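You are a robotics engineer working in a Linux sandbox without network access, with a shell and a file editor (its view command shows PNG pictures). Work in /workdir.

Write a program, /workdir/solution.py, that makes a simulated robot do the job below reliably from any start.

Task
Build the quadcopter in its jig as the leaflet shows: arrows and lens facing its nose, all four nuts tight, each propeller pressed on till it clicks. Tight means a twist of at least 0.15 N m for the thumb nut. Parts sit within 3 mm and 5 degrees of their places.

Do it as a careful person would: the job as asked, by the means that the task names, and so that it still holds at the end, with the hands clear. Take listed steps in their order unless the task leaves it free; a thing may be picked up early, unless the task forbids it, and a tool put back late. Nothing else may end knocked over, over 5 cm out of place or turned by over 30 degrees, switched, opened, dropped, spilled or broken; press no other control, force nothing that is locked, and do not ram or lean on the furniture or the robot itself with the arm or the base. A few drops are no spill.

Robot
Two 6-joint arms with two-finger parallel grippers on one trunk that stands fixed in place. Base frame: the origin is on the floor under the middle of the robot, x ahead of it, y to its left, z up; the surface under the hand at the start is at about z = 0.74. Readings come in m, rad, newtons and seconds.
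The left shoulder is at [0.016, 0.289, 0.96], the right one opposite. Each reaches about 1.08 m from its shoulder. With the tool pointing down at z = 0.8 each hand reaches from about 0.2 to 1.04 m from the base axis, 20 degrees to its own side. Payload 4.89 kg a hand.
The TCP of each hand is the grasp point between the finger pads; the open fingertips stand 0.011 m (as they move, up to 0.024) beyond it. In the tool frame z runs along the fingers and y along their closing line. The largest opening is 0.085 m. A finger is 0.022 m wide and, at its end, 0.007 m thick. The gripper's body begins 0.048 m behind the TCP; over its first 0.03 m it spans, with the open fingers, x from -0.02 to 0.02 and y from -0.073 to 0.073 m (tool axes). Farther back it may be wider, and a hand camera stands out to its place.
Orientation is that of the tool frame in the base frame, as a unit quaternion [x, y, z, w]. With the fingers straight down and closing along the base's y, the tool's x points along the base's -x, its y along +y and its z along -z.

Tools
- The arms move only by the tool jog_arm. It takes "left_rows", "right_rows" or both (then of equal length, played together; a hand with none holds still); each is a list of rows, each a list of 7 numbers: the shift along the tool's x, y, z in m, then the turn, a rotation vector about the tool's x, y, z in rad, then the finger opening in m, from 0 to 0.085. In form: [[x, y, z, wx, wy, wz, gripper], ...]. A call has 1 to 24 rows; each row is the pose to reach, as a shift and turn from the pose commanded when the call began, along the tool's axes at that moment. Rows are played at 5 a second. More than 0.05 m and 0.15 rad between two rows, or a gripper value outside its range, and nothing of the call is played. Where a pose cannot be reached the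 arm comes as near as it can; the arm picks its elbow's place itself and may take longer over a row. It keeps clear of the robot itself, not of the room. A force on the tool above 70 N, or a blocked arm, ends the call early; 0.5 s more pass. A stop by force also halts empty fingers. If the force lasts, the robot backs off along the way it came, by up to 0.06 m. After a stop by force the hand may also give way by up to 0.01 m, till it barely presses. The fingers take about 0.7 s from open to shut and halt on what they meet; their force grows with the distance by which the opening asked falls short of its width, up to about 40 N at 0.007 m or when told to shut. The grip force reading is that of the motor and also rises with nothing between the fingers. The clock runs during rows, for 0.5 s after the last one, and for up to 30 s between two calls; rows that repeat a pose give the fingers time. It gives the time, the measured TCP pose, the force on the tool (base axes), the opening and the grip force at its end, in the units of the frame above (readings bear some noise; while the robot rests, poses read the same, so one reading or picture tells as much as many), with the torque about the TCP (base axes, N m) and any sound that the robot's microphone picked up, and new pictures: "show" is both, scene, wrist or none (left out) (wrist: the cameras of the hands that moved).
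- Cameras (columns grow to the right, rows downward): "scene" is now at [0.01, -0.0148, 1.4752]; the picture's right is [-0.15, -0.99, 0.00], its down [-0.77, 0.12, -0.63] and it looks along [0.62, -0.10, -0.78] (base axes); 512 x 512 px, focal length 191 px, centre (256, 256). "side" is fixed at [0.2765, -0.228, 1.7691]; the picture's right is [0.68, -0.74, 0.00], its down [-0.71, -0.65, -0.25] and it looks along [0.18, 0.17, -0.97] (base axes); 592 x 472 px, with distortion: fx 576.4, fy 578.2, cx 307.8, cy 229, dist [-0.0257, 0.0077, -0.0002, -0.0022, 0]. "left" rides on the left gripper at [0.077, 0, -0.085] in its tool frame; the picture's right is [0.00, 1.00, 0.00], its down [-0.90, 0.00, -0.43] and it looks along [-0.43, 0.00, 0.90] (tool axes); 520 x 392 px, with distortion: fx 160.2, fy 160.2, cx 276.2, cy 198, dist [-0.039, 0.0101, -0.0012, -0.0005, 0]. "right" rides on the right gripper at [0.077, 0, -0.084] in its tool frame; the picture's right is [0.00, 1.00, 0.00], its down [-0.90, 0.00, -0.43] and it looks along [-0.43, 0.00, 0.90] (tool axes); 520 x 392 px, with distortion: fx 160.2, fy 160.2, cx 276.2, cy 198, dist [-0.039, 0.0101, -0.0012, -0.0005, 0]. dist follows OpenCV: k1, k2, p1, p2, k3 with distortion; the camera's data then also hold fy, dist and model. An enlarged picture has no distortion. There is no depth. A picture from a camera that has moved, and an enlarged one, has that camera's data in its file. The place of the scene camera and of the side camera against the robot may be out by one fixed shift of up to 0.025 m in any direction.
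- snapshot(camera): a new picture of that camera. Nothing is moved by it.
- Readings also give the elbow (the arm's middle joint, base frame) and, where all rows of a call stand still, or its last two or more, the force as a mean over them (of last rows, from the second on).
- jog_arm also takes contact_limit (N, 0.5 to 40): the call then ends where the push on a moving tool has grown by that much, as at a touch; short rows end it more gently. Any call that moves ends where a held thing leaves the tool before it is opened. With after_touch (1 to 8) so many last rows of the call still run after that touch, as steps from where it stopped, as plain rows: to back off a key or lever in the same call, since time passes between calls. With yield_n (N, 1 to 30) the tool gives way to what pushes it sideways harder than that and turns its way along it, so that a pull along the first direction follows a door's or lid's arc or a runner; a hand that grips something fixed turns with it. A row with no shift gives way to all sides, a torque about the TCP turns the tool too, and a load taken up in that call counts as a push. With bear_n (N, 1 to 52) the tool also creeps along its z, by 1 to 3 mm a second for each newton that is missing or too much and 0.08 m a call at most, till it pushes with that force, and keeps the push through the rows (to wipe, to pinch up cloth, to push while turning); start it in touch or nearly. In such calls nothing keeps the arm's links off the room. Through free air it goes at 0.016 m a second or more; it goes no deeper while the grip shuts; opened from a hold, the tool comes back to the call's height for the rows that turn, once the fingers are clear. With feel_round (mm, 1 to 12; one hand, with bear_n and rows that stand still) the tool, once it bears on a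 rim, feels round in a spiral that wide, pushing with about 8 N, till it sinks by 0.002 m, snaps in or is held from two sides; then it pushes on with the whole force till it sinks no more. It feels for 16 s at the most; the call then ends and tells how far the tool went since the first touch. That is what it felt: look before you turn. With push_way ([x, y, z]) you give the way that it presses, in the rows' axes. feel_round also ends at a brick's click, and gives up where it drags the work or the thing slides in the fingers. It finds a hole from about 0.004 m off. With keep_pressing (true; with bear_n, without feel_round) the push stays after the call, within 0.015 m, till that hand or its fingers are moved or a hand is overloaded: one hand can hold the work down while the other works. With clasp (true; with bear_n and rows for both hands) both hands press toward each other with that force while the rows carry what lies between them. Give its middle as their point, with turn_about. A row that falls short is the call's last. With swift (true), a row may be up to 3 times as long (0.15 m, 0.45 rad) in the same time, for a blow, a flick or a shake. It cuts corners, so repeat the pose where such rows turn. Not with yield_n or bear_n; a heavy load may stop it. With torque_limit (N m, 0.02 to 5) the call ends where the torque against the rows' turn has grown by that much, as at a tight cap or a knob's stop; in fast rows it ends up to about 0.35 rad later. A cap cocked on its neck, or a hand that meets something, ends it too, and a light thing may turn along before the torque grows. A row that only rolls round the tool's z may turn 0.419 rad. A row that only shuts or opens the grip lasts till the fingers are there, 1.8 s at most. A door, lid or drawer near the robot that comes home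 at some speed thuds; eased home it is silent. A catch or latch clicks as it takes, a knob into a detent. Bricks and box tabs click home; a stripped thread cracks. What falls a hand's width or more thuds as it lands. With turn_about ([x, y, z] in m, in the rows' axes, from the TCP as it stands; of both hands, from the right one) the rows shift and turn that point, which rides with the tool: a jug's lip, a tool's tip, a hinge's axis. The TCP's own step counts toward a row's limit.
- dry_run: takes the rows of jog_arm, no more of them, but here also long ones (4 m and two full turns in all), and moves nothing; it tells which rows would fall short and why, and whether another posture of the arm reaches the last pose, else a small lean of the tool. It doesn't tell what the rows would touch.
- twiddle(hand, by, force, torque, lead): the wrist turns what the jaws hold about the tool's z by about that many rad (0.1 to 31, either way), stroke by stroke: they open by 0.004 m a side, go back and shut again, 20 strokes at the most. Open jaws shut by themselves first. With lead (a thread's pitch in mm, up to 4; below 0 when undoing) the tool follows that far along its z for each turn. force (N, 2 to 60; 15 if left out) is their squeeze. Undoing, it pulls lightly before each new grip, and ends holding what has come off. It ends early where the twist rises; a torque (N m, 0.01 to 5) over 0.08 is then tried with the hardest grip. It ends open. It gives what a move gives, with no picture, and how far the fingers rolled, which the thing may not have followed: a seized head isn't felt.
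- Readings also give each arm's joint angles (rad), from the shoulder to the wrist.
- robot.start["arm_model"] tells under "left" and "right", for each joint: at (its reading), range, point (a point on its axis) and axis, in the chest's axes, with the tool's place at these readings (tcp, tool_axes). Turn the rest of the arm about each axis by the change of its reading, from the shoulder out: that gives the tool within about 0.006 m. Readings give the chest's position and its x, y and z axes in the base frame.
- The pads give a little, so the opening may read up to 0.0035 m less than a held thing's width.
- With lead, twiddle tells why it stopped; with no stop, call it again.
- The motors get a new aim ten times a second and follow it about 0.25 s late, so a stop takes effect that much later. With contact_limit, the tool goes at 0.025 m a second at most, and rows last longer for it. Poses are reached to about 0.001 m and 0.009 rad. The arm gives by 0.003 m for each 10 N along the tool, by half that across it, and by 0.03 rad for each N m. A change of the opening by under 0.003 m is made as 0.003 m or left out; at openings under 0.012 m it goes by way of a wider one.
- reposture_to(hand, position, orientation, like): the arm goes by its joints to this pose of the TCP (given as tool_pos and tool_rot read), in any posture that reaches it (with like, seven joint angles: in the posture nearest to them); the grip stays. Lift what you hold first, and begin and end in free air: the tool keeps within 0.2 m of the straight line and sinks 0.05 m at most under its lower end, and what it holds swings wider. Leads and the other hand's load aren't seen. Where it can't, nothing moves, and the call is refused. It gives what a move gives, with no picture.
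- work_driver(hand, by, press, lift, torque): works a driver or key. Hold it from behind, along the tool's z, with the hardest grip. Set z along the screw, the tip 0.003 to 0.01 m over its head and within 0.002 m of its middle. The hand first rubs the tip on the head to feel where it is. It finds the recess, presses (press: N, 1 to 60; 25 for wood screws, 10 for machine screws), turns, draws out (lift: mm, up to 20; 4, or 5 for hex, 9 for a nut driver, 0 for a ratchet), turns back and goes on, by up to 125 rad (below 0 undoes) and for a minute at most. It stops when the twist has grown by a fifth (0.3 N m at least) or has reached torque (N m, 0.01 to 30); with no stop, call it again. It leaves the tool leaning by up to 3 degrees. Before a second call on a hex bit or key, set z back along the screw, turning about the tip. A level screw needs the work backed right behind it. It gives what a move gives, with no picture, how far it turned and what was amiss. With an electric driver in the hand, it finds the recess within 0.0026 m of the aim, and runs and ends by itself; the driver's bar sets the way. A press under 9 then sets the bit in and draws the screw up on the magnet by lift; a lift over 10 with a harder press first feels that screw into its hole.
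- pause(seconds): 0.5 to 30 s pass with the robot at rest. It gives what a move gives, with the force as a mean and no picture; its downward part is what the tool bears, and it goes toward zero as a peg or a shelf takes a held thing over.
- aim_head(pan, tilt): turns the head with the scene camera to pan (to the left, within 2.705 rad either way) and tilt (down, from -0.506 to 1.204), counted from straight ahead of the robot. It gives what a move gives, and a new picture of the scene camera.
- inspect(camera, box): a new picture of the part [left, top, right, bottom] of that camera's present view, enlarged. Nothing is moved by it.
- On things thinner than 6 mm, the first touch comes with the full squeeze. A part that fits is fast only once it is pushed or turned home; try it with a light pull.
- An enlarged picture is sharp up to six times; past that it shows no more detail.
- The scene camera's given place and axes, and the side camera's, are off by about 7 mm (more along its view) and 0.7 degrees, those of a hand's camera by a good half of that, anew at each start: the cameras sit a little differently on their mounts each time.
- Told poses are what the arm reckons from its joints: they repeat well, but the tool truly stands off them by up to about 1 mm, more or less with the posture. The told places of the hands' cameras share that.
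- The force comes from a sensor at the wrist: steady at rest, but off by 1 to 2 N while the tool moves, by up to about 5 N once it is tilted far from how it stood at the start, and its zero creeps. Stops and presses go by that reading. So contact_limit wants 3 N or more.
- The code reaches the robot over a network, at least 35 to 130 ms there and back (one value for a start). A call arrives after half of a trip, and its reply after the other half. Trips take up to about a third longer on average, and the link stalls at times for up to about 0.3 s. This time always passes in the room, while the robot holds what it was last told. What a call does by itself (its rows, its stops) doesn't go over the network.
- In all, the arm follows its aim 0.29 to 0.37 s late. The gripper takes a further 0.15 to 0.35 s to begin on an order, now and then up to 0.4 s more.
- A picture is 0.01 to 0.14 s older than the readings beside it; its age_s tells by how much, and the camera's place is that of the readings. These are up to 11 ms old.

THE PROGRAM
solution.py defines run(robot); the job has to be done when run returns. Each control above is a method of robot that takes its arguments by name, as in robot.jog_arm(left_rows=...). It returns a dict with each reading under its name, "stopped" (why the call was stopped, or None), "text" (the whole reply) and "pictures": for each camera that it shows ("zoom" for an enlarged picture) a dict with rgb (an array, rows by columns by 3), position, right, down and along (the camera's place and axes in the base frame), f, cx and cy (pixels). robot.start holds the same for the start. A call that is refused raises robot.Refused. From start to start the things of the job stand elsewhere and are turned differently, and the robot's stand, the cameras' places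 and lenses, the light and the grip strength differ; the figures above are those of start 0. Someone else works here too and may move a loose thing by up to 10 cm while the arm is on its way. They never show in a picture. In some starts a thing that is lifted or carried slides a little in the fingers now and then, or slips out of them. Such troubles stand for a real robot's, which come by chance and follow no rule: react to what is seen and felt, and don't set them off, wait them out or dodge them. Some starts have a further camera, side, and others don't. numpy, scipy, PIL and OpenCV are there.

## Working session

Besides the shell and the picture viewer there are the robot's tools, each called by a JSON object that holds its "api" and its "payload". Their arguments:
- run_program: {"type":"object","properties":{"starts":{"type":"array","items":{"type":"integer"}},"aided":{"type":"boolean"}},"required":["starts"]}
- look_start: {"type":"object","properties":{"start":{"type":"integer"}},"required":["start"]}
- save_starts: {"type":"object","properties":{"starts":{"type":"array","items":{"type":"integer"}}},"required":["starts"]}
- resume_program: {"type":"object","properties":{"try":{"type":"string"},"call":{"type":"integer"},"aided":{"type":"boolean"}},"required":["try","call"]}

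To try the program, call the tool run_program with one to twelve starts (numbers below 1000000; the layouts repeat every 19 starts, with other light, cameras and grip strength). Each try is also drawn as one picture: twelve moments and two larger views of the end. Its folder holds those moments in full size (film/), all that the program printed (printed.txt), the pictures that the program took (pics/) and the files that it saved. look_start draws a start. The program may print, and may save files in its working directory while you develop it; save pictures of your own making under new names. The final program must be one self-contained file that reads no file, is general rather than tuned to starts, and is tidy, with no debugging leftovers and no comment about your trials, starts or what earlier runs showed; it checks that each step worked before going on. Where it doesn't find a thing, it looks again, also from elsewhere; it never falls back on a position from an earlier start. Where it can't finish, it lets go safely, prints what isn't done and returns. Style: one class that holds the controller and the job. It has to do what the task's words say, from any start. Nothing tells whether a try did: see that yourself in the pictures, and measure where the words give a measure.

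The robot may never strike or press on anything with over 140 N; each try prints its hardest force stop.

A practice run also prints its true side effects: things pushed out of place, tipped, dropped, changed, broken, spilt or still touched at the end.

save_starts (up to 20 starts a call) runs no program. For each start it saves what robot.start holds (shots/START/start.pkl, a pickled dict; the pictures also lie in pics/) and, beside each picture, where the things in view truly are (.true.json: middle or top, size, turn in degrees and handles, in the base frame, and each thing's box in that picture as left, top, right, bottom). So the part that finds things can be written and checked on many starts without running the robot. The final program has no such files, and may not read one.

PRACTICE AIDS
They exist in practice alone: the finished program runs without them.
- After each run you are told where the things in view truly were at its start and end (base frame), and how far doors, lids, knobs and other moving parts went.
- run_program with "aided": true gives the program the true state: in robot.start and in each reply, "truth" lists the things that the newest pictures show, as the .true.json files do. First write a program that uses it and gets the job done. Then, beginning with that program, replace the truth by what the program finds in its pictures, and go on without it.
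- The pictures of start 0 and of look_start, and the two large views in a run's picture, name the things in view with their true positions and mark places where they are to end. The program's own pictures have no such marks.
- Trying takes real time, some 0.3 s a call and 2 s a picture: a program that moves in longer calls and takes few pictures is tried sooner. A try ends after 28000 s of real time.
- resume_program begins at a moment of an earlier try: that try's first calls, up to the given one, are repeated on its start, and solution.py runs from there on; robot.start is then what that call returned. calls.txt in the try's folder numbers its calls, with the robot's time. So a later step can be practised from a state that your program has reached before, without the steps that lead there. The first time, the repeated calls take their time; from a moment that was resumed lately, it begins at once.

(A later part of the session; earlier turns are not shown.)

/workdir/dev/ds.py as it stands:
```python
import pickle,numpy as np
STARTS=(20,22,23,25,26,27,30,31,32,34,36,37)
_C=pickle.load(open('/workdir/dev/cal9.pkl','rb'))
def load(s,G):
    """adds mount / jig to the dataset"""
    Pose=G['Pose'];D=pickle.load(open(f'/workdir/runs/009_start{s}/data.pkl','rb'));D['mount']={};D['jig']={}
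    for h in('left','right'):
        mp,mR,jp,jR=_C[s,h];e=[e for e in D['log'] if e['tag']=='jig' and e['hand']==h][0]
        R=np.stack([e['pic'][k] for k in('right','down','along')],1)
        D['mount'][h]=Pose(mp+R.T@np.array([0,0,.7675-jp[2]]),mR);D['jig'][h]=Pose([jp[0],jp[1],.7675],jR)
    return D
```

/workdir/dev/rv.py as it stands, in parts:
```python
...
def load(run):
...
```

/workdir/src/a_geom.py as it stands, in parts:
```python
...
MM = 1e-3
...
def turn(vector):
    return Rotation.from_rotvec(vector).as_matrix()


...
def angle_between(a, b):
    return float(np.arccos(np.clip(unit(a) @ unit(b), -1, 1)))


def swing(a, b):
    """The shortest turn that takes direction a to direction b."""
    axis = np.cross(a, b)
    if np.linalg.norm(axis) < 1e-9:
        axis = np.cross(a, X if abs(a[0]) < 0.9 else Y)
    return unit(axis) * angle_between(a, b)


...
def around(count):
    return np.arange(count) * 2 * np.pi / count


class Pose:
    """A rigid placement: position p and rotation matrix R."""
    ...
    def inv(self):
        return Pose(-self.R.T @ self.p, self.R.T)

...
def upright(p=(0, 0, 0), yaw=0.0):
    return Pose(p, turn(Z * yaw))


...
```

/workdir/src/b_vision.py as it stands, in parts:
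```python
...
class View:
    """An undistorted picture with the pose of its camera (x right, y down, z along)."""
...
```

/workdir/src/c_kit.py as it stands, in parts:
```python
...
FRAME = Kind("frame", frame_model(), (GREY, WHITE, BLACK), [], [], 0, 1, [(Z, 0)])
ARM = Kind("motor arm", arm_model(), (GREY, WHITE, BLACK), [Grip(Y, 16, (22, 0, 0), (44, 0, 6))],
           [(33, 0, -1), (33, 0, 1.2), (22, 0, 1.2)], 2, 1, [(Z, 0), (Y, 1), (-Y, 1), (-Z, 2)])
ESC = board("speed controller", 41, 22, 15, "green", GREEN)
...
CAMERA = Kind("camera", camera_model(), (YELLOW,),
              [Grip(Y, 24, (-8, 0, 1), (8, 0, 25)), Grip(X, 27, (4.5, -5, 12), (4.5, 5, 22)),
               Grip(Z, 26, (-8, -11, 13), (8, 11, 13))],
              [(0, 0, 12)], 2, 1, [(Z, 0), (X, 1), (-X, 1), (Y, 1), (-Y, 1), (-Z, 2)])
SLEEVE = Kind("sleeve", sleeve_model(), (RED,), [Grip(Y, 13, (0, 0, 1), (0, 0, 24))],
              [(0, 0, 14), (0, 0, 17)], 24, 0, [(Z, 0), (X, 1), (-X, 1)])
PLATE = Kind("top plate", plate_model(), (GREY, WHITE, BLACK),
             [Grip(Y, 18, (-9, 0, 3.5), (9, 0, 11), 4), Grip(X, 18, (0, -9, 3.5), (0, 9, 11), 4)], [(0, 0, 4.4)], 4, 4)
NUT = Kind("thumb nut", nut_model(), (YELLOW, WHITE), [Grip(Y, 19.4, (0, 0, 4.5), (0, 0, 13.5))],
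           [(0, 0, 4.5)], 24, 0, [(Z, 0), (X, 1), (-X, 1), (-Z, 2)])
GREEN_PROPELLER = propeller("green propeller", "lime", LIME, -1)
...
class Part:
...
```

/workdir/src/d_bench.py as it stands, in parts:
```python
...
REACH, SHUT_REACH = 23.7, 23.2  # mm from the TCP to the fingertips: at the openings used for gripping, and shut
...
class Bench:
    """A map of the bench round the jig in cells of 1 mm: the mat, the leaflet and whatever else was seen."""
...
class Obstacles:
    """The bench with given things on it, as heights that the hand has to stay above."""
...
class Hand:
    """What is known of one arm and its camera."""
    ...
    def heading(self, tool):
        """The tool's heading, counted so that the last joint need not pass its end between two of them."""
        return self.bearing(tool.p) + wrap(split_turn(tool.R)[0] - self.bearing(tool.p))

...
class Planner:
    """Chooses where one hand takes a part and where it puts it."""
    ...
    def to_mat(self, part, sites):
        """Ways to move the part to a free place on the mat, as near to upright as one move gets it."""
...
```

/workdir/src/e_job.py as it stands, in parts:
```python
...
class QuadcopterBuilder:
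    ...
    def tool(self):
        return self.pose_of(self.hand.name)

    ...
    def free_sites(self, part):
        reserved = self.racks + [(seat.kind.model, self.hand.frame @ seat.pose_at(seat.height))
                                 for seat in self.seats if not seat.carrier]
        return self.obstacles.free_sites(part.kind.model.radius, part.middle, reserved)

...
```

```bash
cd /workdir; tail -qn1 runs/011_start*/log.txt; cat > dev/sec.sh <<'P'
#!/bin/bash
# sec.sh RUN 'from-regex' [nlines] [cut]
awk -v pat="$2" 'f||$0~pat{f=1;print}' /workdir/runs/$1/log.txt | grep -v "settle miss\|^  File\|^    [a-z]\|^ *[~^]" | head -${3:-40} | cut -c1-${4:-230}
P
chmod +x dev/sec.sh; for s in 38 43 40; do echo "--- $s"; dev/sec.sh 011_start$s "== front left propeller" 40; done
```

```text
1492.6 c557  END real 2059 s
1338.8 c797  END real 1533 s
1548.6 c590  END real 2248 s
 933.5 c597  END real 868 s
1604.3 c695  END real 1834 s
1533.6 c606  END real 2167 s
--- 38
1395.7 c496  == front left propeller
1395.7 c496    chose right green propeller [-37.8 -256.3 -4.6] tilt 0.1 yaw 90.2 c0.99 s0.37 l0.48
1400.5 c498    reloc 1 green propeller [-36.7 -256.5 -4.2] tilt 0.0 yaw 90.3 c0.92 s0.30 l0.44
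1400.5 c500    plan cost 4.3 fit w15 open 24 tilt 0 head -1.57 tip [0. 0. 2.] -> [91.8 91.8 25.6] tilt 0.0 yaw -135.0 tilt 0 head 0.78
1402.9 c502    reloc 2 green propeller [-36.7 -256.4 -5.4] tilt 0.0 yaw -89.8 c0.95 s0.35 l0.37
1402.9 c503    plan cost 4.3 fit w15 open 24 tilt 0 head -1.57 tip [0. 0. 2.] -> [91.8 91.8 25.6] tilt 0.0 yaw 45.0 tilt 0 head 0.78
1415.1 c510    taken F[0.1 0.  0.3] w14.8 g22
1420.5 c512    inhand d [-0.7  0.7 -0. ] [ 0.  -0.5  0.1] frame d [-0.   0.1 -0. ] sup 0.22 own c0.89 s0.33
1420.5 c512    shaft d [-0.3  0.2  0. ]
1424.6 c514    lowered to 27.5 (rest 30.6) F[0.4 0.3 0.7] w14.8 g22
1433.0 c519     # jog_arm {'contact_limit': 5} stopped in row 8 (right hand): touch tip z 43.6 F[0.3 0.  2. ] w0.0 g24
1434.9 c520     # jog_arm {'bear_n': 15}  tip z 42.8 F[-3.5 -1.9 16.1] w0.0 g22
1436.9 c521     # jog_arm {'bear_n': 25} heard: snap tip z 42.2 F[-6.4 -3.3 25.6] w0.0 g22
1439.9 c524    examine green propeller [91.7 92.2 25.6] tilt 0.0 yaw 44.9 c0.97 s0.43 l1.00 d [-0.2  0.4 -0. ]
1439.9 c524  == front right propeller
1439.9 c524    chose right orange propeller [1.1 -254.8 -2.6] tilt 0.0 yaw -90.3 c0.98 s0.46 l0.60
1445.2 c526    reloc 1 orange propeller [3.3 -256.4 -2.7] tilt 0.0 yaw -90.3 c0.82 s0.36 l0.49
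1445.2 c528    plan cost 2.4 fit w15 open 24 tilt 0 head -1.58 tip [0. 0. 2.] -> [91.8 -91.8 25.6] tilt 0.0 yaw -45.0 tilt 0 head -0.79
1447.3 c530    reloc 2 orange propeller [3.2 -256.2 -4.0] tilt 0.0 yaw -90.2 c0.89 s0.37 l0.44
1447.3 c531    plan cost 2.4 fit w15 open 24 tilt 0 head -1.58 tip [0. 0. 2.] -> [91.8 -91.8 25.6] tilt 0.0 yaw -45.0 tilt 0 head -0.79
1459.3 c538    taken F[0.1 0.1 0.4] w14.8 g20
1462.3 c540    inhand d [ 0.2 -0.1  0. ] [-0.   0.8  0.1] frame d [0.4 0.1 0. ] sup 0.22 own c0.97 s0.35
1462.3 c540    shaft d [0. 0. 0.]
1467.1 c543     # jog_arm {'contact_limit': 7} stopped in row 10 (right hand): touch tip z 35.5 F[-0.9  0.3  3.2] w14.8 g20
1467.1 c543    lowered to 33.5 (rest 30.6) F[-0.9  0.3  3.2] w14.8 g20
1472.3 c544     # jog_arm {'bear_n': 9, 'feel_round': 2} the right tool went since the first touch: [-0.0009, -0.0013, -0.0054]|stopped in row 2 (right hand): it sank and bears again, or is held from two sides; the commanded pose 
1472.3 c544    lowered to 27.7 (rest 30.6) F[0.  0.  2.8] w14.8 g19
1481.7 c550     # jog_arm {'contact_limit': 5} stopped in row 8 (right hand): touch tip z 43.6 F[0.3 0.4 2.5] w0.0 g25
1483.7 c551     # jog_arm {'bear_n': 15}  tip z 42.8 F[-2.4 -0.7 14.2] w0.0 g22
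1485.6 c552     # jog_arm {'bear_n': 25} heard: snap tip z 42.1 F[-5.9 -1.1 24.6] w0.0 g22
1492.6 c557    examine orange propeller [90.7 -93.2 27.1] tilt 0.9 yaw -44.4 c0.91 s0.42 l1.00 d [-1.1 -1.4  1.5]
1492.6 c557  Traceback (most recent call last):
TypeError: can't multiply sequence by non-int of type 'numpy.bool'

1492.6 c557  END real 2059 s
--- 43
1395.5 c514  == front left propeller
1395.5 c514    chose right green propeller [-38.0 -255.8 -4.4] tilt 0.0 yaw 90.3 c0.99 s0.44 l0.52
1403.1 c517    reloc 1 green propeller [-37.8 -255.9 -4.4] tilt 0.1 yaw 90.3 c0.98 s0.31 l0.44
1403.1 c519    plan cost 2.8 fit w15 open 24 tilt 0 head 1.58 tip [0. 0. 2.] -> [91.8 91.8 25.6] tilt 0.0 yaw 45.0 tilt 0 head 0.79
1405.6 c521    reloc 2 green propeller [-37.9 -256.0 -4.7] tilt 0.1 yaw 90.3 c0.98 s0.32 l0.36
1405.6 c522    plan cost 2.8 fit w15 open 24 tilt 0 head 1.58 tip [0. 0. 2.] -> [91.8 91.8 25.6] tilt 0.0 yaw 45.0 tilt 0 head 0.79
1418.0 c529    taken F[0.5 1.3 0. ] w14.8 g25
1421.3 c531    inhand d [-0.2  0.3  0. ] [-0.  -0.7  4.6] frame d [-0.  -0.5  0. ] sup 0.23 own c0.90 s0.36
1421.3 c531    shaft d [-1.1  0.3  0. ]
1426.3 c534    lowered to 27.6 (rest 30.6) F[1.7 2.4 0.5] w14.8 g25
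1434.7 c539     # jog_arm {'contact_limit': 5} stopped in row 8 (right hand): touch tip z 43.3 F[-0.3  1.1  1.3] w0.0 g26
1436.6 c540     # jog_arm {'bear_n': 15}  tip z 42.2 F[-3.5 -0.4 14.3] w0.0 g23
1438.5 c541     # jog_arm {'bear_n': 25} heard: snap tip z 41.7 F[-5.5 -2.8 25.4] w0.0 g23
1441.5 c544    examine green propeller [91.3 92.5 25.6] tilt 0.0 yaw 44.1 c0.97 s0.52 l1.00 d [-0.6  0.7 -0. ]
1441.5 c544  == front right propeller
1441.5 c544    chose right orange propeller [1.7 -255.3 -4.4] tilt 0.1 yaw 89.7 c0.99 s0.53 l0.66
1446.8 c546    reloc 1 orange propeller [2.1 -256.5 -4.2] tilt 0.1 yaw -90.3 c0.74 s0.41 l0.36
1446.8 c548    plan cost 2.5 fit w15 open 24 tilt 0 head -1.58 tip [0. 0. 2.] -> [91.8 -91.8 25.6] tilt 0.0 yaw -45.0 tilt 0 head -0.79
1449.2 c550    reloc 2 orange propeller [2.0 -256.3 -4.6] tilt 0.1 yaw 89.8 c0.83 s0.45 l0.43
1449.2 c551    plan cost 2.5 fit w15 open 24 tilt 0 head -1.58 tip [0. 0. 2.] -> [91.8 -91.8 25.6] tilt 0.0 yaw 135.0 tilt 0 head -0.79
1461.7 c558    taken F[ 0.   1.8 -0.5] w14.8 g26
1464.5 c560    inhand d [ 0.2  0.3 -0. ] [-0.  -0.1  0.3] frame d [ 0.1 -0.5 -0. ] sup 0.26 own c0.97 s0.47
1464.5 c560    shaft d [0.5 0.1 0. ]
1469.6 c563    lowered to 28.0 (rest 30.6) F[-0.1  1.2 -0.1] w14.8 g25
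1478.9 c569     # jog_arm {'contact_limit': 5} stopped in row 8 (right hand): touch tip z 43.4 F[0.1 1.3 1. ] w0.0 g26
1480.9 c570     # jog_arm {'bear_n': 15}  tip z 42.4 F[-0.8  0.8 14.1] w0.0 g23
1482.8 c571     # jog_arm {'bear_n': 25} heard: snap tip z 42.0 F[-5.4 -1.  24.8] w0.0 g23
1485.8 c574    examine orange propeller [92.9 -91.8 25.6] tilt 0.0 yaw 135.1 c0.95 s0.48 l1.00 d [1.1 0.1 0. ]
1485.8 c574  == rear right propeller
1485.8 c574    chose right green propeller [-78.0 -255.7 -4.5] tilt 0.1 yaw 90.3 c0.98 s0.44 l0.52
1491.0 c576    reloc 1 green propeller [-77.9 -255.9 -4.2] tilt 0.1 yaw -89.7 c0.99 s0.32 l0.54
1491.0 c578    plan cost 2.8 fit w15 open 24 tilt 0 head 1.58 tip [0. 0. 2.] -> [-91.8 -91.8 25.6] tilt 0.0 yaw -135.0 tilt 0 head 0.79
1493.5 c580    reloc 2 green propeller [-77.9 -255.9 -4.8] tilt 0.1 yaw -89.7 c0.98 s0.34 l0.38
1493.5 c581    plan cost 2.8 fit w15 open 24 tilt 0 head 1.58 tip [0. 0. 2.] -> [-91.8 -91.8 25.6] tilt 0.0 yaw -135.0 tilt 0 head 0.79
1505.8 c588    taken F[ 0.3  0.8 -0.7] w14.8 g24
1508.7 c590    inhand d [0.2 0.1 0. ] [-0.  -0.8 -0.2] frame d [-0.4 -0.7 -0. ] sup 0.12 own c0.91 s0.47
1508.7 c590    shaft d [-0.9  1.2  0. ]
1514.5 c594    lowered to 27.7 (rest 30.6) F[0.3 1.8 0.6] w14.8 g24
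1522.7 c599     # jog_arm {'contact_limit': 5} stopped in row 8 (right hand): touch tip z 43.2 F[0.4 2.  1.4] w0.0 g25
1524.6 c600     # jog_arm {'bear_n': 15}  tip z 42.4 F[-3.4 -0.4 17.3] w0.0 g23
--- 40
1399.3 c517  == front left propeller
1399.3 c517    chose right green propeller [-37.1 -255.7 -4.0] tilt 0.0 yaw 90.4 c0.99 s0.48 l0.56
1406.7 c520    reloc 1 green propeller [-37.5 -256.0 -4.5] tilt 0.1 yaw 90.3 c0.98 s0.36 l0.51
1406.7 c522    plan cost 2.7 fit w15 open 24 tilt 0 head 1.57 tip [0. 0. 2.] -> [91.8 91.9 25.6] tilt 0.0 yaw 45.0 tilt 0 head 0.78
1409.2 c524    reloc 2 green propeller [-37.4 -256.1 -5.2] tilt 0.1 yaw -89.7 c0.98 s0.38 l0.41
1409.2 c525    plan cost 2.7 fit w15 open 24 tilt 0 head 1.57 tip [0. 0. 2.] -> [91.8 91.9 25.6] tilt 0.0 yaw -135.0 tilt 0 head 0.78
1422.4 c533    taken F[ 0.2 -0.6 -0.4] w14.8 g31
1425.8 c535    inhand d [ 0.6 -0.2  0. ] [-0.  -0.9 -0.1] frame d [-0.5  0.2 -0. ] sup 0.25 own c0.90 s0.43
1425.8 c535    shaft d [-1.7  1.6  0. ]
1431.8 c539     # jog_arm {'contact_limit': 7} stopped in row 9 (right hand): touch tip z 33.9 F[ 0.5 -0.4  0.2] w14.8 g30
1431.8 c539    lowered to 31.4 (rest 30.6) F[ 0.5 -0.4  0.2] w14.8 g30
1442.4 c546     # jog_arm {'contact_limit': 5} stopped in row 8 (right hand): touch tip z 43.7 F[ 0.2 -0.6  0.8] w0.0 g31
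1444.3 c547     # jog_arm {'bear_n': 15}  tip z 42.8 F[-0.4 -0.4 14.1] w0.0 g30
1446.3 c548     # jog_arm {'bear_n': 25} heard: snap tip z 42.1 F[-3.3 -3.  25.4] w0.0 g30
1447.6 c549  !! SETBACK in play : the arm fell short
1447.6 c549  RECOVER; last located green propeller [-37.4 -256.1 -5.2] tilt 0.1 yaw -89.7 c0.98 s0.38 l0.41
1452.0 c553    identify [86.  84.8 -5.5] green propeller [94.3 94.1 -4.6] tilt 0.1 yaw 43.5 c0.73 s0.31 l0.20
1452.0 c553  == front left propeller
1452.0 c553    chose right green propeller [-77.8 -256.0 -4.6] tilt 0.1 yaw 90.3 c0.99 s0.48 l0.55
1456.5 c555    reloc 1 green propeller [-77.4 -256.0 -4.7] tilt 0.1 yaw 90.3 c0.98 s0.36 l0.59
1456.5 c557    plan cost 2.7 fit w15 open 24 tilt 0 head 1.57 tip [0. 0. 2.] -> [91.8 91.9 25.6] tilt 0.0 yaw 45.0 tilt 0 head 0.78
1459.0 c559    reloc 2 green propeller [-77.5 -256.0 -5.1] tilt 0.1 yaw 90.3 c0.98 s0.38 l0.40
1459.0 c560    plan cost 2.7 fit w15 open 24 tilt 0 head 1.57 tip [0. 0. 2.] -> [91.8 91.9 25.6] tilt 0.0 yaw 45.0 tilt 0 head 0.78
1470.8 c566    taken F[ 0.3 -0.4 -0.6] w14.8 g29
1474.1 c568    inhand d [-0.5 -0.1  0. ] [ 0.  -0.8 -0.1] frame d [-0.2  0.4 -0. ] sup 0.29 own c0.91 s0.43
1474.1 c568    shaft d [-1.5  1.8  0. ]
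1477.0 c570     # jog_arm {'contact_limit': 7} stopped in row 4 (right hand): touch tip z 44.4 F[ 0.1 -0.6  0.4] w14.8 g30
1477.0 c570    lowered to 42.1 (rest 30.6) F[ 0.1 -0.6  0.4] w14.8 g30
1494.3 c571     # jog_arm {'bear_n': 9, 'feel_round': 2} the right tool went since the first touch: [-0.0003, -0.0003, -0.0005] tip z 43.9 F[ 5.1 -3.   8.5] w14.8 g29
1495.5 c572     # jog_arm {'contact_limit': 7} stopped in row 3 (right hand): touch tip z 43.9 F[ 1.  -0.3  0.7] w15.1 g29
1495.5 c572    lowered to 41.6 (rest 30.6) F[ 1.  -0.3  0.7] w15.1 g29
1496.8 c574    inhand d [-0.3  0.3 -0. ] [ 0.  -3.9  0.6] frame d [-0.3  0.4 -0. ] sup 0.30 own c0.75 s0.44
1496.8 c574    shaft d [-0.5 -0.1  0. ]
1500.7 c577     # jog_arm {'contact_limit': 7} stopped in row 4 (right hand): touch tip z 43.5 F[ 0.2 -0.8  0.6] w15.1 g30
1500.7 c577    lowered to 41.1 (rest 30.6) F[ 0.2 -0.8  0.6] w15.1 g30
1518.0 c578     # jog_arm {'bear_n': 9, 'feel_round': 3} the right tool went since the first touch: [0.0002, -0.0033, 0.0001] tip z 43.5 F[3.6 0.1 6.3] w14.8 g29
1519.2 c579     # jog_arm {'contact_limit': 7} stopped in row 3 (right hand): touch tip z 43.0 F[ 0.3 -0.4  1.1] w14.8 g29
1519.2 c579    lowered to 40.7 (rest 30.6) F[ 0.3 -0.4  1.1] w14.8 g29
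1520.6 c581    inhand d [-0.9 -0.1 -0. ] [ 0.  -2.7  0.7] frame d [ 0.1 -0.   0. ] sup 0.34 own c0.92 s0.47
1520.6 c581    shaft d [ 0.6 -0.8  0. ]
```

```bash
cd /workdir; dev/sec.sh 011_start41 "== front left sleeve" 62 200
```

```text
 503.0 c320  == front left sleeve
 503.0 c320    chose left sleeve [159.7 272.1 -20.3] tilt 90.0 yaw 82.4 c0.95 s0.38 l1.48
 506.5 c322    reloc 1 sleeve [184.6 269.9 -21.0] tilt 90.0 yaw 82.7 c0.96 s0.52 l1.63
 506.5 c324    plan cost 26.0 MAT w13 open 22 tilt 10 head -0.13 tip [-2.6  0.3 10. ] -> [72.5 144.2 -6.3] tilt 90.0 yaw 82.9 tilt 10 head -0.13
 510.7 c326    reloc 2 sleeve [184.5 269.9 -21.0] tilt 90.0 yaw 82.6 c0.96 s0.56 l1.67
 510.7 c327    plan cost 26.0 MAT w13 open 22 tilt 10 head -0.13 tip [-2.6  0.3 10. ] -> [72.5 144.1 -6.3] tilt 90.0 yaw 82.7 tilt 10 head -0.13
 516.1 c329    reloc 3 sleeve [184.6 270.1 -21.3] tilt 90.0 yaw 82.5 c0.94 s0.56 l1.65
 516.1 c330    plan cost 26.0 MAT w13 open 22 tilt 10 head -0.13 tip [-2.6  0.3 10. ] -> [72.5 144.2 -6.3] tilt 90.0 yaw 82.9 tilt 10 head -0.13
 529.6 c337    taken F[-0.1 -2.  -1.3] w12.0 g39
 532.2 c339    inhand d [ 0. -1.  0.] [0.  0.7 1.6] frame d [ 0.7 -1.2  0. ] sup 0.40 own c0.91 s0.76
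 536.6 c341     # jog_arm {'contact_limit': 4} stopped in row 8 (left hand): touch tip z -10.9 F[-0.6 -1.8  0.4] w12.0 g39
 539.9 c343    set down sleeve [73.5 143.7 -7.5] tilt 89.9 yaw 82.7 c0.95 s0.38 l1.65
 539.9 c343  == front left sleeve
 539.9 c343    chose left sleeve [73.5 143.7 -7.5] tilt 89.9 yaw 82.7 c0.95 s0.38 l1.65
 542.6 c345    reloc 1 sleeve [48.1 147.4 -7.6] tilt 90.0 yaw 84.3 c0.98 s0.72 l1.85
 542.6 c347    plan cost 24.7 MAT w13 open 22 tilt 10 head -0.10 tip [ 2.3 -0.2 10.9] -> [47.7 146.9 -6.3] tilt 90.0 yaw 84.3 tilt 10 head -0.10
 546.7 c349    reloc 2 sleeve [73.0 145.0 -7.5] tilt 90.0 yaw 84.6 c0.97 s0.63 l1.75
 546.7 c350    plan cost 24.7 MAT w13 open 22 tilt 10 head -0.10 tip [-2.3  0.2 14.1] -> [72.5 144.5 -6.3] tilt 90.0 yaw 84.6 tilt 10 head -0.10
 551.8 c352    reloc 3 sleeve [73.0 144.8 -6.9] tilt 90.0 yaw 84.4 c0.95 s0.58 l1.68
 551.8 c353    plan cost 24.7 MAT w13 open 22 tilt 10 head -0.10 tip [-2.3  0.2 14.1] -> [72.5 144.5 -6.3] tilt 90.0 yaw 84.6 tilt 10 head -0.10
 565.3 c361    taken F[-0.8 -0.9 -0.3] w12.0 g27
 566.5 c363    inhand d [-1.4 -0.6  2.1] [0.  1.  0.7] frame d [ 1.9 -0.3  0. ] sup 0.38 own c0.91 s0.71
 571.0 c365     # jog_arm {'contact_limit': 4} stopped in row 8 (left hand): touch tip z -10.1 F[-0.2 -1.7  1.2] w12.0 g27
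 574.4 c367    set down sleeve [71.9 144.1 -8.5] tilt 89.7 yaw 81.1 c0.95 s0.38 l1.68
 574.4 c367  == front left sleeve
 574.4 c367    chose left sleeve [71.9 144.1 -8.5] tilt 89.7 yaw 81.1 c0.95 s0.38 l1.68
 577.1 c369    reloc 1 sleeve [70.7 145.1 -8.2] tilt 90.0 yaw 84.5 c0.99 s0.73 l0.66
 577.1 c371    plan cost 25.1 MAT w13 open 22 tilt 10 head -0.10 tip [-1.6  0.2 10.2] -> [72.5 144.5 -6.3] tilt 90.0 yaw 84.5 tilt 10 head -0.10
 581.1 c373    reloc 2 sleeve [45.8 147.5 -7.7] tilt 90.0 yaw 84.1 c0.97 s0.62 l1.75
 581.1 c374    plan cost 24.7 MAT w13 open 22 tilt 10 head -0.10 tip [ 2.3 -0.2 10.9] -> [47.7 147.0 -6.3] tilt 90.0 yaw 84.1 tilt 10 head -0.10
 586.4 c376    reloc 3 sleeve [70.7 145.0 -7.4] tilt 90.0 yaw 84.2 c0.97 s0.60 l1.73
 586.4 c377    plan cost 24.7 MAT w13 open 22 tilt 10 head -0.10 tip [-2.6  0.3 10. ] -> [71.1 139.8 -6.3] tilt 90.0 yaw 61.7 tilt 10 head -0.49
 598.4 c383    taken F[ 0.7 -0.9 -0.1] w12.0 g27
 600.9 c385    inhand d [ 0.1 -0.2  0. ] [0.  0.8 0.1] frame d [ 1.1 -1.8  0. ] sup 0.38 own c0.90 s0.83
 605.2 c387     # jog_arm {'contact_limit': 4} stopped in row 8 (left hand): touch tip z -10.7 F[-0.7 -2.3  1. ] w12.0 g26
 608.4 c389    set down sleeve [71.3 139.2 -7.4] tilt 89.5 yaw 57.4 c0.95 s0.38 l1.73
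 608.4 c389  == front left sleeve
 608.4 c389    chose left sleeve [71.3 139.2 -7.4] tilt 89.5 yaw 57.4 c0.95 s0.38 l1.73
 611.8 c391    reloc 1 sleeve [71.0 140.0 -7.3] tilt 90.0 yaw 61.7 c0.98 s0.77 l0.63
 611.8 c393    plan cost 24.6 MAT w13 open 22 tilt 10 head -0.50 tip [-2.   1.1 10.9] -> [71.1 139.8 -6.3] tilt 90.0 yaw 61.7 tilt 10 head -0.50
 615.8 c395    reloc 2 sleeve [49.0 151.8 -7.6] tilt 90.0 yaw 61.8 c0.98 s0.75 l1.89
 615.8 c396    plan cost 24.6 MAT w13 open 22 tilt 10 head -0.50 tip [ 2.  -1.1 14.1] -> [49.1 151.6 -6.2] tilt 90.0 yaw 61.8 tilt 10 head -0.50
 621.5 c398    reloc 3 sleeve [71.0 139.9 -7.6] tilt 90.0 yaw 61.7 c0.98 s0.65 l1.77
 621.5 c399    plan cost 24.6 MAT w13 open 22 tilt 10 head -0.50 tip [-2.   1.1 10.9] -> [71.1 139.8 -6.3] tilt 90.0 yaw 61.7 tilt 10 head -0.50
 634.0 c405    taken F[ 1.4  0.4 -1.2] w12.0 g26
 635.2 c407    inhand d [-0.2 -0.   0. ] [-0.   1.1 -0.1] frame d [0. 0. 0.] sup 0.00 own c0.93 s0.69
 639.7 c409     # jog_arm {'contact_limit': 4} stopped in row 8 (left hand): touch tip z -10.4 F[0.6 0.2 0.4] w12.0 g25
 642.9 c411    set down sleeve [71.4 139.4 -7.4] tilt 89.8 yaw 61.3 c0.95 s0.38 l1.77
 642.9 c411  == front left sleeve
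 642.9 c411    chose left sleeve [71.4 139.4 -7.4] tilt 89.8 yaw 61.3 c0.95 s0.38 l1.77
 646.3 c413    reloc 1 sleeve [71.5 139.5 -6.2] tilt 90.0 yaw 61.7 c0.96 s0.77 l0.66
 646.3 c415    plan cost 24.6 MAT w13 open 22 tilt 10 head -0.50 tip [-2.   1.1 10.9] -> [71.1 139.8 -6.3] tilt 90.0 yaw 61.7 tilt 10 head -0.50
 650.5 c417    reloc 2 sleeve [49.5 151.3 -7.9] tilt 90.0 yaw 61.9 c0.99 s0.73 l1.87
 650.5 c418    plan cost 24.6 MAT w13 open 22 tilt 10 head -0.49 tip [ 2.  -1.1 14.1] -> [49.1 151.6 -6.2] tilt 90.0 yaw 61.9 tilt 10 head -0.49
 656.0 c420    reloc 3 sleeve [49.4 151.2 -7.7] tilt 90.0 yaw 61.7 c0.97 s0.63 l1.75
 656.0 c421    plan cost 24.6 MAT w13 open 22 tilt 10 head -0.50 tip [ 2.  -1.1 14.1] -> [49.1 151.7 -6.2] tilt 90.0 yaw 61.7 tilt 10 head -0.50
 667.7 c427    taken F[ 1.5 -0.2 -1.1] w12.0 g25
 668.8 c429    inhand d [-0.2 -0.2 -0. ] [-0.   1.1  0.3] frame d [0. 0. 0.] sup 0.00 own c0.93 s0.70
 676.4 c433    set down sleeve [49.0 151.5 -7.9] tilt 90.2 yaw 61.6 c0.95 s0.38 l1.75
 676.4 c433  == front left sleeve
 676.4 c433    chose left sleeve [49.0 151.5 -7.9] tilt 90.2 yaw 61.6 c0.95 s0.38 l1.75
 679.4 c435    reloc 1 sleeve [49.0 151.7 -7.2] tilt 90.0 yaw 61.4 c0.98 s0.78 l0.63
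```

```bash
cd /workdir; cat > dev/t_plan.py <<'P'
from lib import *
frame=upright([.51,-.07,.7675]);bench=Bench(frame);bench.seen[:]=True
st=pickle.load(open('/workdir/shots/0/start.pkl','rb'))
def mkhand(name,side):
    lens=View(st['pictures'][name]);tool=Pose(st[name+'_tool_pos'],Rotation.from_quat(st[name+'_tool_rot']).as_matrix())
    h=Hand(name,side,np.array(st['arm_model'][name]['point'][0]),lens,tool.inv()@lens.told,tool,.085);h.frame=frame;return h
hand=mkhand('left',1)
def rest(kind,up,xy,yaw,level=bench.mat_level):
    r=Pose(R=turn(swing(up,Z)));r.p=-np.r_[r(kind.model.centre)[:2],r(kind.model.corners)[:,2].min()]
    return upright([*(frame.p[:2]+np.array(xy)*MM),level],yaw)@r
def show(p,kind): return 'cost %.1f w%.0f pick tilt %.0f head %.2f tip %s -> up %s tilt %.0f head %.2f'%(p.cost,p.grip.width,np.degrees(angle_between(p.pick.R[:,2],-Z)),hand.heading(p.pick),p.grasp(Z*REACH*MM)*1e3,p.target.R[2].round(0),np.degrees(angle_between((p.target@p.grasp).R[:,2],-Z)),hand.heading(p.target@p.grasp))
if __name__=='__main__':
  O=Obstacles(bench,[(FRAME.model,frame)]);P=Planner(O,hand)
  for kind,up in [(SLEEVE,X),(NUT,X),(NUT,-Z),(CAMERA,X),(CAMERA,-X),(CAMERA,Y),(CAMERA,-Z),(ESC,-Z),(ARM,Y),(ARM,-Z),(PLATE,-Z),(GREEN_PROPELLER,-Z),(GREEN_PROPELLER,Z),(PLATE,Z),(ARM,Z)]:
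    for yaw in around(4)+.3:
        part=Part(kind,rest(kind,up,[0,230],yaw));t=time.time()
        pl=sorted(P.to_mat(part,O.free_sites(kind.model.radius,part.middle,[])),key=lambda p:p.cost)
        print(kind.name,up,'%.1f'%yaw,len(pl),show(pl[0],kind) if pl else None,'%.1fs'%(time.time()-t))
P
python dev/t_plan.py | head -30
```

```text
sleeve [1. 0. 0.] 0.3 12 cost 24.7 w13 pick tilt 10 head 0.30 tip [-2.32  0.   10.88] -> up [1. 0. 0.] tilt 10 head -0.00 0.4s
sleeve [1. 0. 0.] 1.9 12 cost 24.9 w13 pick tilt 10 head -1.27 tip [-2.32  0.   14.12] -> up [1. 0. 0.] tilt 10 head -0.79 0.4s
sleeve [1. 0. 0.] 3.4 12 cost 24.7 w13 pick tilt 10 head 0.30 tip [-2.32  0.   14.12] -> up [1. 0. 0.] tilt 10 head -0.00 0.4s
sleeve [1. 0. 0.] 5.0 12 cost 24.9 w13 pick tilt 10 head -1.27 tip [-2.32  0.   10.88] -> up [1. 0. 0.] tilt 10 head -0.79 0.4s
thumb nut [1. 0. 0.] 0.3 12 cost 10.8 w19 pick tilt 35 head 0.30 tip [-1.15  0.   10.64] -> up [0. 0. 1.] tilt 55 head 0.00 0.5s
thumb nut [1. 0. 0.] 1.9 12 cost 9.8 w19 pick tilt 55 head -1.27 tip [1.64 0.   7.85] -> up [0. 0. 1.] tilt 35 head -0.79 0.5s
thumb nut [1. 0. 0.] 3.4 12 cost 9.7 w19 pick tilt 55 head 0.30 tip [1.64 0.   7.85] -> up [0. 0. 1.] tilt 35 head -0.00 0.5s
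thumb nut [1. 0. 0.] 5.0 12 cost 10.6 w19 pick tilt 55 head 1.87 tip [1.64 0.   7.85] -> up [0. 0. 1.] tilt 35 head 0.39 0.5s
thumb nut [-0. -0. -1.] 0.3 12 cost 44.9 w19 pick tilt 0 head -0.22 tip [-0. -0. 12.] -> up [ 0.  0. -1.] tilt 0 head -0.13 0.9s
thumb nut [-0. -0. -1.] 1.9 12 cost 44.9 w19 pick tilt 0 head -0.22 tip [-0.  0. 12.] -> up [ 0.  0. -1.] tilt 0 head -0.13 0.9s
thumb nut [-0. -0. -1.] 3.4 12 cost 44.9 w19 pick tilt 0 head -0.22 tip [-0. -0. 12.] -> up [ 0.  0. -1.] tilt 0 head -0.13 0.9s
thumb nut [-0. -0. -1.] 5.0 12 cost 44.9 w19 pick tilt 0 head -0.22 tip [-0.  0. 12.] -> up [ 0.  0. -1.] tilt 0 head -0.13 0.9s
camera [1. 0. 0.] 0.3 12 cost 10.1 w24 pick tilt 45 head 0.30 tip [ 0.71  0.   10.88] -> up [0. 0. 1.] tilt 45 head -0.00 0.6s
camera [1. 0. 0.] 1.9 12 cost 9.9 w24 pick tilt 55 head -1.27 tip [2.13 0.   9.07] -> up [0. 0. 1.] tilt 35 head -0.79 0.6s
camera [1. 0. 0.] 3.4 12 cost 9.8 w24 pick tilt 55 head 0.30 tip [2.13 0.   9.07] -> up [0. 0. 1.] tilt 35 head -0.00 0.6s
camera [1. 0. 0.] 5.0 12 cost 10.3 w24 pick tilt 45 head -1.27 tip [ 0.71  0.   10.88] -> up [0. 0. 1.] tilt 45 head -0.79 0.6s
camera [-1. -0. -0.] 0.3 12 cost 8.5 w24 pick tilt 55 head 0.30 tip [5.65 0.   8.41] -> up [0. 0. 1.] tilt 35 head -0.00 0.6s
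camera [-1. -0. -0.] 1.9 12 cost 9.2 w24 pick tilt 45 head -1.27 tip [ 8.49  0.   10.17] -> up [0. 0. 1.] tilt 45 head -0.79 0.6s
camera [-1. -0. -0.] 3.4 12 cost 9.0 w24 pick tilt 45 head 0.30 tip [ 8.49  0.   10.17] -> up [0. 0. 1.] tilt 45 head -0.00 0.6s
camera [-1. -0. -0.] 5.0 12 cost 8.7 w24 pick tilt 55 head -1.27 tip [5.65 0.   8.41] -> up [0. 0. 1.] tilt 35 head -0.79 0.6s
camera [0. 1. 0.] 0.3 12 cost 8.2 w27 pick tilt 55 head -1.27 tip [ 4.5  -0.66 12.58] -> up [0. 0. 1.] tilt 35 head -0.79 0.5s
camera [0. 1. 0.] 1.9 12 cost 8.0 w27 pick tilt 55 head 0.30 tip [ 4.5  -0.66 12.58] -> up [0. 0. 1.] tilt 35 head -0.00 0.5s
camera [0. 1. 0.] 3.4 12 cost 8.7 w27 pick tilt 45 head -1.27 tip [ 4.5  -1.41 12.76] -> up [0. 0. 1.] tilt 45 head -0.79 0.5s
camera [0. 1. 0.] 5.0 12 cost 8.6 w27 pick tilt 45 head 0.30 tip [ 4.5  -1.41 12.76] -> up [0. 0. 1.] tilt 45 head -0.00 0.5s
camera [-0. -0. -1.] 0.3 12 cost 28.5 w24 pick tilt 55 head 0.30 tip [ 9.67  0.   14.89] -> up [-1.  0.  0.] tilt 35 head -0.00 0.6s
camera [-0. -0. -1.] 1.9 12 cost 28.8 w27 pick tilt 55 head 0.30 tip [ 4.5   3.93 14.87] -> up [ 0. -1.  0.] tilt 35 head -0.00 0.6s
camera [-0. -0. -1.] 3.4 12 cost 29.0 w27 pick tilt 55 head -1.27 tip [ 4.5  -3.93 14.87] -> up [0. 1. 0.] tilt 35 head -0.79 0.5s
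camera [-0. -0. -1.] 5.0 12 cost 28.7 w24 pick tilt 55 head -1.27 tip [ 9.67  0.   14.89] -> up [-1.  0.  0.] tilt 35 head -0.79 0.6s
speed controller [-0. -0. -1.] 0.3 8 cost 46.1 w22 pick tilt 0 head 0.30 tip [-2.  0. 13.] -> up [ 0.  0. -1.] tilt 0 head -0.00 0.4s
speed controller [-0. -0. -1.] 1.9 8 cost 46.1 w22 pick tilt 0 head 0.30 tip [ 0. -2. 13.] -> up [ 0.  0. -1.] tilt 0 head -0.00 0.3s
```

```bash
cd /workdir; for s in 39 41 43; do echo "--- $s"; grep -n -B5 -A7 "slipped out" runs/011_start$s/log.txt | grep -v "settle miss" | cut -d- -f2- | cut -c1-260; done
```

```text
--- 39
 173.6 c129    reloc 2 motor arm [-3.5 300.1 -4.6] tilt 0.1 yaw -89.9 c0.91 s0.51 l0.47
 173.6 c130    plan cost 1.3 fit w16 open 25 tilt 0 head -1.57 tip [33.   0.   1.2] -> [27.0 -27.0 0.0] tilt 0.0 yaw -45.0 tilt 0 head -0.78
 184.7 c136    taken F[ 0.3  0.6 -0.8] w16.0 g26
 186.2 c137     # jog_arm {} stopped in row 4 (left hand): the held thing left the tool; the commanded pose is now the measured one tip z 87.5 F[-0.7  0.9  0.3] w8.1 g0
73: 186.2 c137  !! SETBACK in play : the part slipped out of the fingers
 186.2 c137  RECOVER; last located motor arm [-3.5 300.1 -4.6] tilt 0.1 yaw -89.9 c0.91 s0.51 l0.47
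 190.9 c140    identify [ -1.1 257.2  -5.6] motor arm [0.3 311.3 -2.0] tilt 0.0 yaw -91.3 c0.85 s0.45 l0.32
 190.9 c141    identify [ 61.2 401.   -5.6] no: thumb nut [53.2 417.3 -17.7] tilt 90.0 yaw 0.7 c0.35 s0.13 l0.18
 190.9 c141  == front right arm
 190.9 c141    chose left motor arm [-56.2 300.0 -4.6] tilt 0.0 yaw -90.0 c0.72 s0.42 l1.25
 195.9 c143    reloc 1 motor arm [-56.0 299.9 -4.3] tilt 0.1 yaw -90.0 c1.00 s0.56 l0.64
 195.9 c145    identify [-199.   164.5   -5.6] no: top plate [-225.8 137.5 12.6] tilt 122.7 yaw 152.8 c0.35 s0.46 l0.63
--- 41
 269.3 c182    reloc 2 motor arm [-56.8 299.4 -4.8] tilt 0.1 yaw -90.0 c0.91 s0.58 l0.50
 269.3 c183    plan cost 1.3 fit w16 open 25 tilt 0 head -1.57 tip [33.   0.   1.2] -> [-27.0 -27.0 0.0] tilt 0.0 yaw -135.0 tilt 0 head -2.36
 280.7 c189    taken F[ 0.2 -0.3 -0.2] w15.9 g27
 282.3 c190     # jog_arm {} stopped in row 5 (left hand): the held thing left the tool; the commanded pose is now the measured one tip z 88.6 F[-0.5 -0.9 -0.3] w8.0 g0
96: 282.3 c190  !! SETBACK in play : the part slipped out of the fingers
 282.3 c190  RECOVER; last located motor arm [-56.8 299.4 -4.8] tilt 0.1 yaw -90.0 c0.91 s0.58 l0.50
 286.2 c193    identify [-48.1 281.8  -5. ] motor arm [-42.1 329.5 -2.2] tilt 0.1 yaw -98.4 c0.83 s0.37 l0.18
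 286.2 c193  == rear right arm
 286.2 c193    chose left motor arm [-108.6 298.1 -3.1] tilt 0.0 yaw -90.0 c0.81 s0.48 l0.55
 291.2 c195    reloc 1 motor arm [-108.8 299.0 -3.6] tilt 0.1 yaw -90.0 c0.98 s0.61 l0.70
 291.2 c197    identify [-220.8  208.2   -5. ] no: top plate [-224.1 214.9 -22.2] tilt 0.1 yaw 24.8 c0.03 s0.15 l0.03
 291.2 c198    identify [ -4.1 294.1  -5. ] no: thumb nut [-7.5 303.3 -2.4] tilt 90.1 yaw 5.2 c-0.40 s0.35 l0.01
--- 43
 326.5 c218    taken F[ 0.4  0.3 -0.4] w19.9 g26
 329.6 c220    inhand d [0.2 0.4 4.1] [0.  1.3 0.1] frame d [ 0.2 -0.3 -0. ] sup 0.50 own c0.85 s0.72
 333.3 c223     # jog_arm {'contact_limit': 7} stopped in row 5 (right hand): the held thing left the tool; the commanded pose is now the measured one tip z 48.3 F[-0.8  0.7  1.1] w11.3 g0
117: 333.3 c223  !! SETBACK in play : the part slipped out of the fingers
 333.3 c223  RECOVER; last located flight controller [200.9 -247.2 -26.8] tilt 0.1 yaw -15.7 c0.85 s0.63 l0.13
 337.7 c227    identify [ 1.  -0.8 -5.5] flight controller [0.2 -2.2 -12.0] tilt 0.1 yaw 179.8 c0.83 s0.35 l0.00
 337.7 c227  == flight controller
 337.7 c227    chose right flight controller [0.2 -2.2 -12.0] tilt 0.1 yaw 179.8 c0.83 s0.35 l0.00
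 340.1 c229    reloc 1 flight controller [-0.3 -0.8 -1.5] tilt 0.1 yaw 0.0 c0.90 s0.42 l0.23
 340.1 c230    plan None
 344.1 c232    reloc 2 flight controller [0.0 -0.7 8.8] tilt 0.1 yaw 0.2 c0.93 s0.66 l0.15
```

```bash
cd /workdir; dev/sec.sh 011_start42 "== rear left nut" 40 250; grep -h "twiddle" runs/011_start38/log.txt | cut -c1-330 | head -4
```

```text
1196.1 c482  == rear left nut
1196.1 c482    chose left thumb nut [-155.8 191.0 -17.7] tilt 89.9 yaw -86.0 c0.90 s0.43 l0.32
1203.4 c485    reloc 1 thumb nut [-157.0 190.3 -18.2] tilt 89.9 yaw -59.2 c0.99 s0.63 l0.39
1203.4 c487    plan cost 19.9 MAT w19 open 28 tilt 55 head -3.14 tip [1.6 0.  7.9] -> [-81.1 150.0 -13.9] tilt 0.1 yaw 112.6 tilt 35 head -1.18
1207.8 c489    reloc 2 thumb nut [-157.0 190.4 -18.1] tilt 89.9 yaw 78.2 c0.97 s0.59 l0.45
1207.8 c490    plan cost 19.9 MAT w19 open 28 tilt 55 head -3.15 tip [ 1.6 -0.   7.9] -> [-81.1 150.0 -13.9] tilt 0.1 yaw 112.6 tilt 35 head -1.19
1220.0 c492     # jog_arm {} left hand out of reach, approached as far as the arm can: row 20 (row 20: the arm would meet the robot's body; short by 0.007 m and 0.0 rad) tip z 6.9 F[1.5 0.8 2.1] w60.1 g0
1220.0 c493    reloc 3 thumb nut [-157.0 190.3 -18.0] tilt 89.9 yaw 62.5 c0.97 s0.59 l0.47
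1220.0 c494    plan cost 19.9 MAT w19 open 28 tilt 55 head -3.15 tip [ 1.6 -0.   7.9] -> [-81.1 150.0 -13.9] tilt 0.1 yaw 112.6 tilt 35 head -1.18
1225.1 c496     # jog_arm {'contact_limit': 6} left hand out of reach, approached as far as the arm can: row 2 (row 2: the arm would meet the robot's body; short by 0.007 m and 0.0 rad) tip z 5.5 F[1.3 1.  1.8] w28.0 g0
1226.0 c497     # jog_arm {} left hand out of reach, approached as far as the arm can: row 1 (row 1: the arm would meet the robot's body; short by 0.007 m and 0.0 rad) tip z 5.5 F[1.1 1.  1.7] w28.0 g0
1226.0 c497  !! SETBACK in take : the fingers met something beside the thumb nut
1226.0 c497  RECOVER; last located thumb nut [-157.0 190.3 -18.0] tilt 89.9 yaw 62.5 c0.97 s0.59 l0.47
1238.3 c501  == rear left nut
1238.3 c501    chose left thumb nut [-157.0 190.3 -18.0] tilt 89.9 yaw 62.5 c0.90 s0.43 l0.47
1240.9 c503    reloc 1 thumb nut [-157.1 190.3 -18.0] tilt 89.9 yaw 79.1 c0.98 s0.62 l0.40
1240.9 c505    plan cost 19.9 MAT w19 open 28 tilt 55 head -3.15 tip [ 1.6 -0.   7.9] -> [-81.1 150.0 -13.9] tilt 0.1 yaw 112.6 tilt 35 head -1.19
1245.2 c507    reloc 2 thumb nut [-157.1 190.4 -17.9] tilt 89.9 yaw 78.2 c0.97 s0.58 l0.44
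1245.2 c508    plan cost 19.9 MAT w19 open 28 tilt 55 head -3.15 tip [ 1.6 -0.   7.9] -> [-81.1 150.0 -13.9] tilt 0.1 yaw 112.6 tilt 35 head -1.19
1257.5 c511    reloc 3 thumb nut [-157.1 190.2 -17.6] tilt 89.9 yaw 61.5 c0.96 s0.58 l0.42
1257.5 c512    plan cost 19.7 MAT w19 open 28 tilt 35 head -0.00 tip [-1.1  0.  10.6] -> [-81.1 150.0 -13.9] tilt 0.1 yaw 0.1 tilt 55 head -0.00
1270.6 c515     # jog_arm {'contact_limit': 6} left hand out of reach, approached as far as the arm can: row 9 (row 9: the arm would meet the robot's body; short by 0.007 m and 0.0 rad) tip z -8.8 F[1.2 0.8 1.1] w28.8 g0
1272.1 c516  !! SETBACK in take : the fingers met something beside the thumb nut
1272.1 c516  RECOVER; last located thumb nut [-157.1 190.2 -17.6] tilt 89.9 yaw 61.5 c0.96 s0.58 l0.42
1277.8 c519  == rear left nut
1277.8 c519    chose right thumb nut [-157.1 190.2 -17.6] tilt 89.9 yaw 61.5 c0.90 s0.43 l0.42
1285.7 c522    reloc 1 thumb nut [-156.6 190.9 -17.6] tilt 89.9 yaw -36.8 c0.90 s0.65 l0.64
1285.7 c524    plan cost 19.8 MAT w19 open 28 tilt 35 head 0.00 tip [-1.1 -0.  10.6] -> [-83.6 150.2 -13.4] tilt 0.1 yaw -0.1 tilt 55 head 0.00
1289.9 c526    reloc 2 thumb nut [-156.5 190.6 -17.4] tilt 90.0 yaw -76.7 c0.90 s0.59 l0.48
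1289.9 c527    plan cost 19.8 MAT w19 open 28 tilt 35 head 0.00 tip [-1.1 -0.  10.6] -> [-83.6 150.2 -13.4] tilt 0.1 yaw -0.1 tilt 55 head 0.00
1295.9 c529    reloc 3 thumb nut [-156.5 190.8 -16.9] tilt 90.0 yaw 35.7 c0.88 s0.59 l0.33
1295.9 c530    plan cost 19.8 MAT w19 open 28 tilt 35 head -0.00 tip [-1.1  0.  10.6] -> [-83.6 150.2 -13.4] tilt 0.1 yaw -0.1 tilt 55 head -0.00
1301.6 c532     # jog_arm {'contact_limit': 6} right hand out of reach, approached as far as the arm can: row 7 (row 7: the arm would meet the robot's body; short by 0.005 m and 0.0 rad) tip z -8.3 F[ 0.1 -0.9  0. ] w28.4 g0
1303.6 c534     # jog_arm {} right hand out of reach, approached as far as the arm can: row 1 (row 1: the arm would meet the robot's body; short by 0.015 m and 0.0 rad) tip z -8.3 F[ 0.1 -0.8  0.4] w28.4 g0
1303.6 c534  !! SETBACK in play : the arm fell short
1303.6 c534  RECOVER; last located thumb nut [-156.5 190.8 -16.9] tilt 90.0 yaw 35.7 c0.88 s0.59 l0.33
1310.2 c537  == rear left nut
1310.2 c537    chose left thumb nut [-156.5 190.8 -16.9] tilt 90.0 yaw 35.7 c0.90 s0.43 l0.33
1318.2 c540    reloc 1 thumb nut [-157.1 190.3 -17.8] tilt 89.9 yaw -68.6 c0.99 s0.63 l0.43
1318.2 c542    plan cost 19.7 MAT w19 open 28 tilt 35 head 0.00 tip [-1.1 -0.  10.6] -> [-81.1 150.0 -13.9] tilt 0.1 yaw 0.1 tilt 55 head 0.00
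 721.1 c423     # twiddle {'by': 31, 'force': 20, 'torque': 0.24, 'lead': 0.8} fingers rolled: 18.5|strokes: 7 tip z 40.4 F[ 0.1 -0.1  0.3] w30.4 g0
 783.6 c424     # twiddle {'by': 31, 'force': 20, 'torque': 0.24, 'lead': 0.8} fingers rolled: 15.708|strokes: 6 tip z 40.1 F[0.1 0.2 0.7] w29.6 g0
 819.5 c425     # twiddle {'by': 31, 'force': 20, 'torque': 0.24, 'lead': 0.8} fingers rolled: 3.927|strokes: 4|stopped: the twist at the wrist rose to the torque asked for tip z 39.2 F[-0.1 -0.4  0.8] w29.6 g0
 912.9 c446     # twiddle {'by': 31, 'force': 20, 'torque': 0.24, 'lead': 0.8} fingers rolled: 18.151|strokes: 7 tip z 41.4 F[0.2 0.2 0.2] w30.4 g0
```

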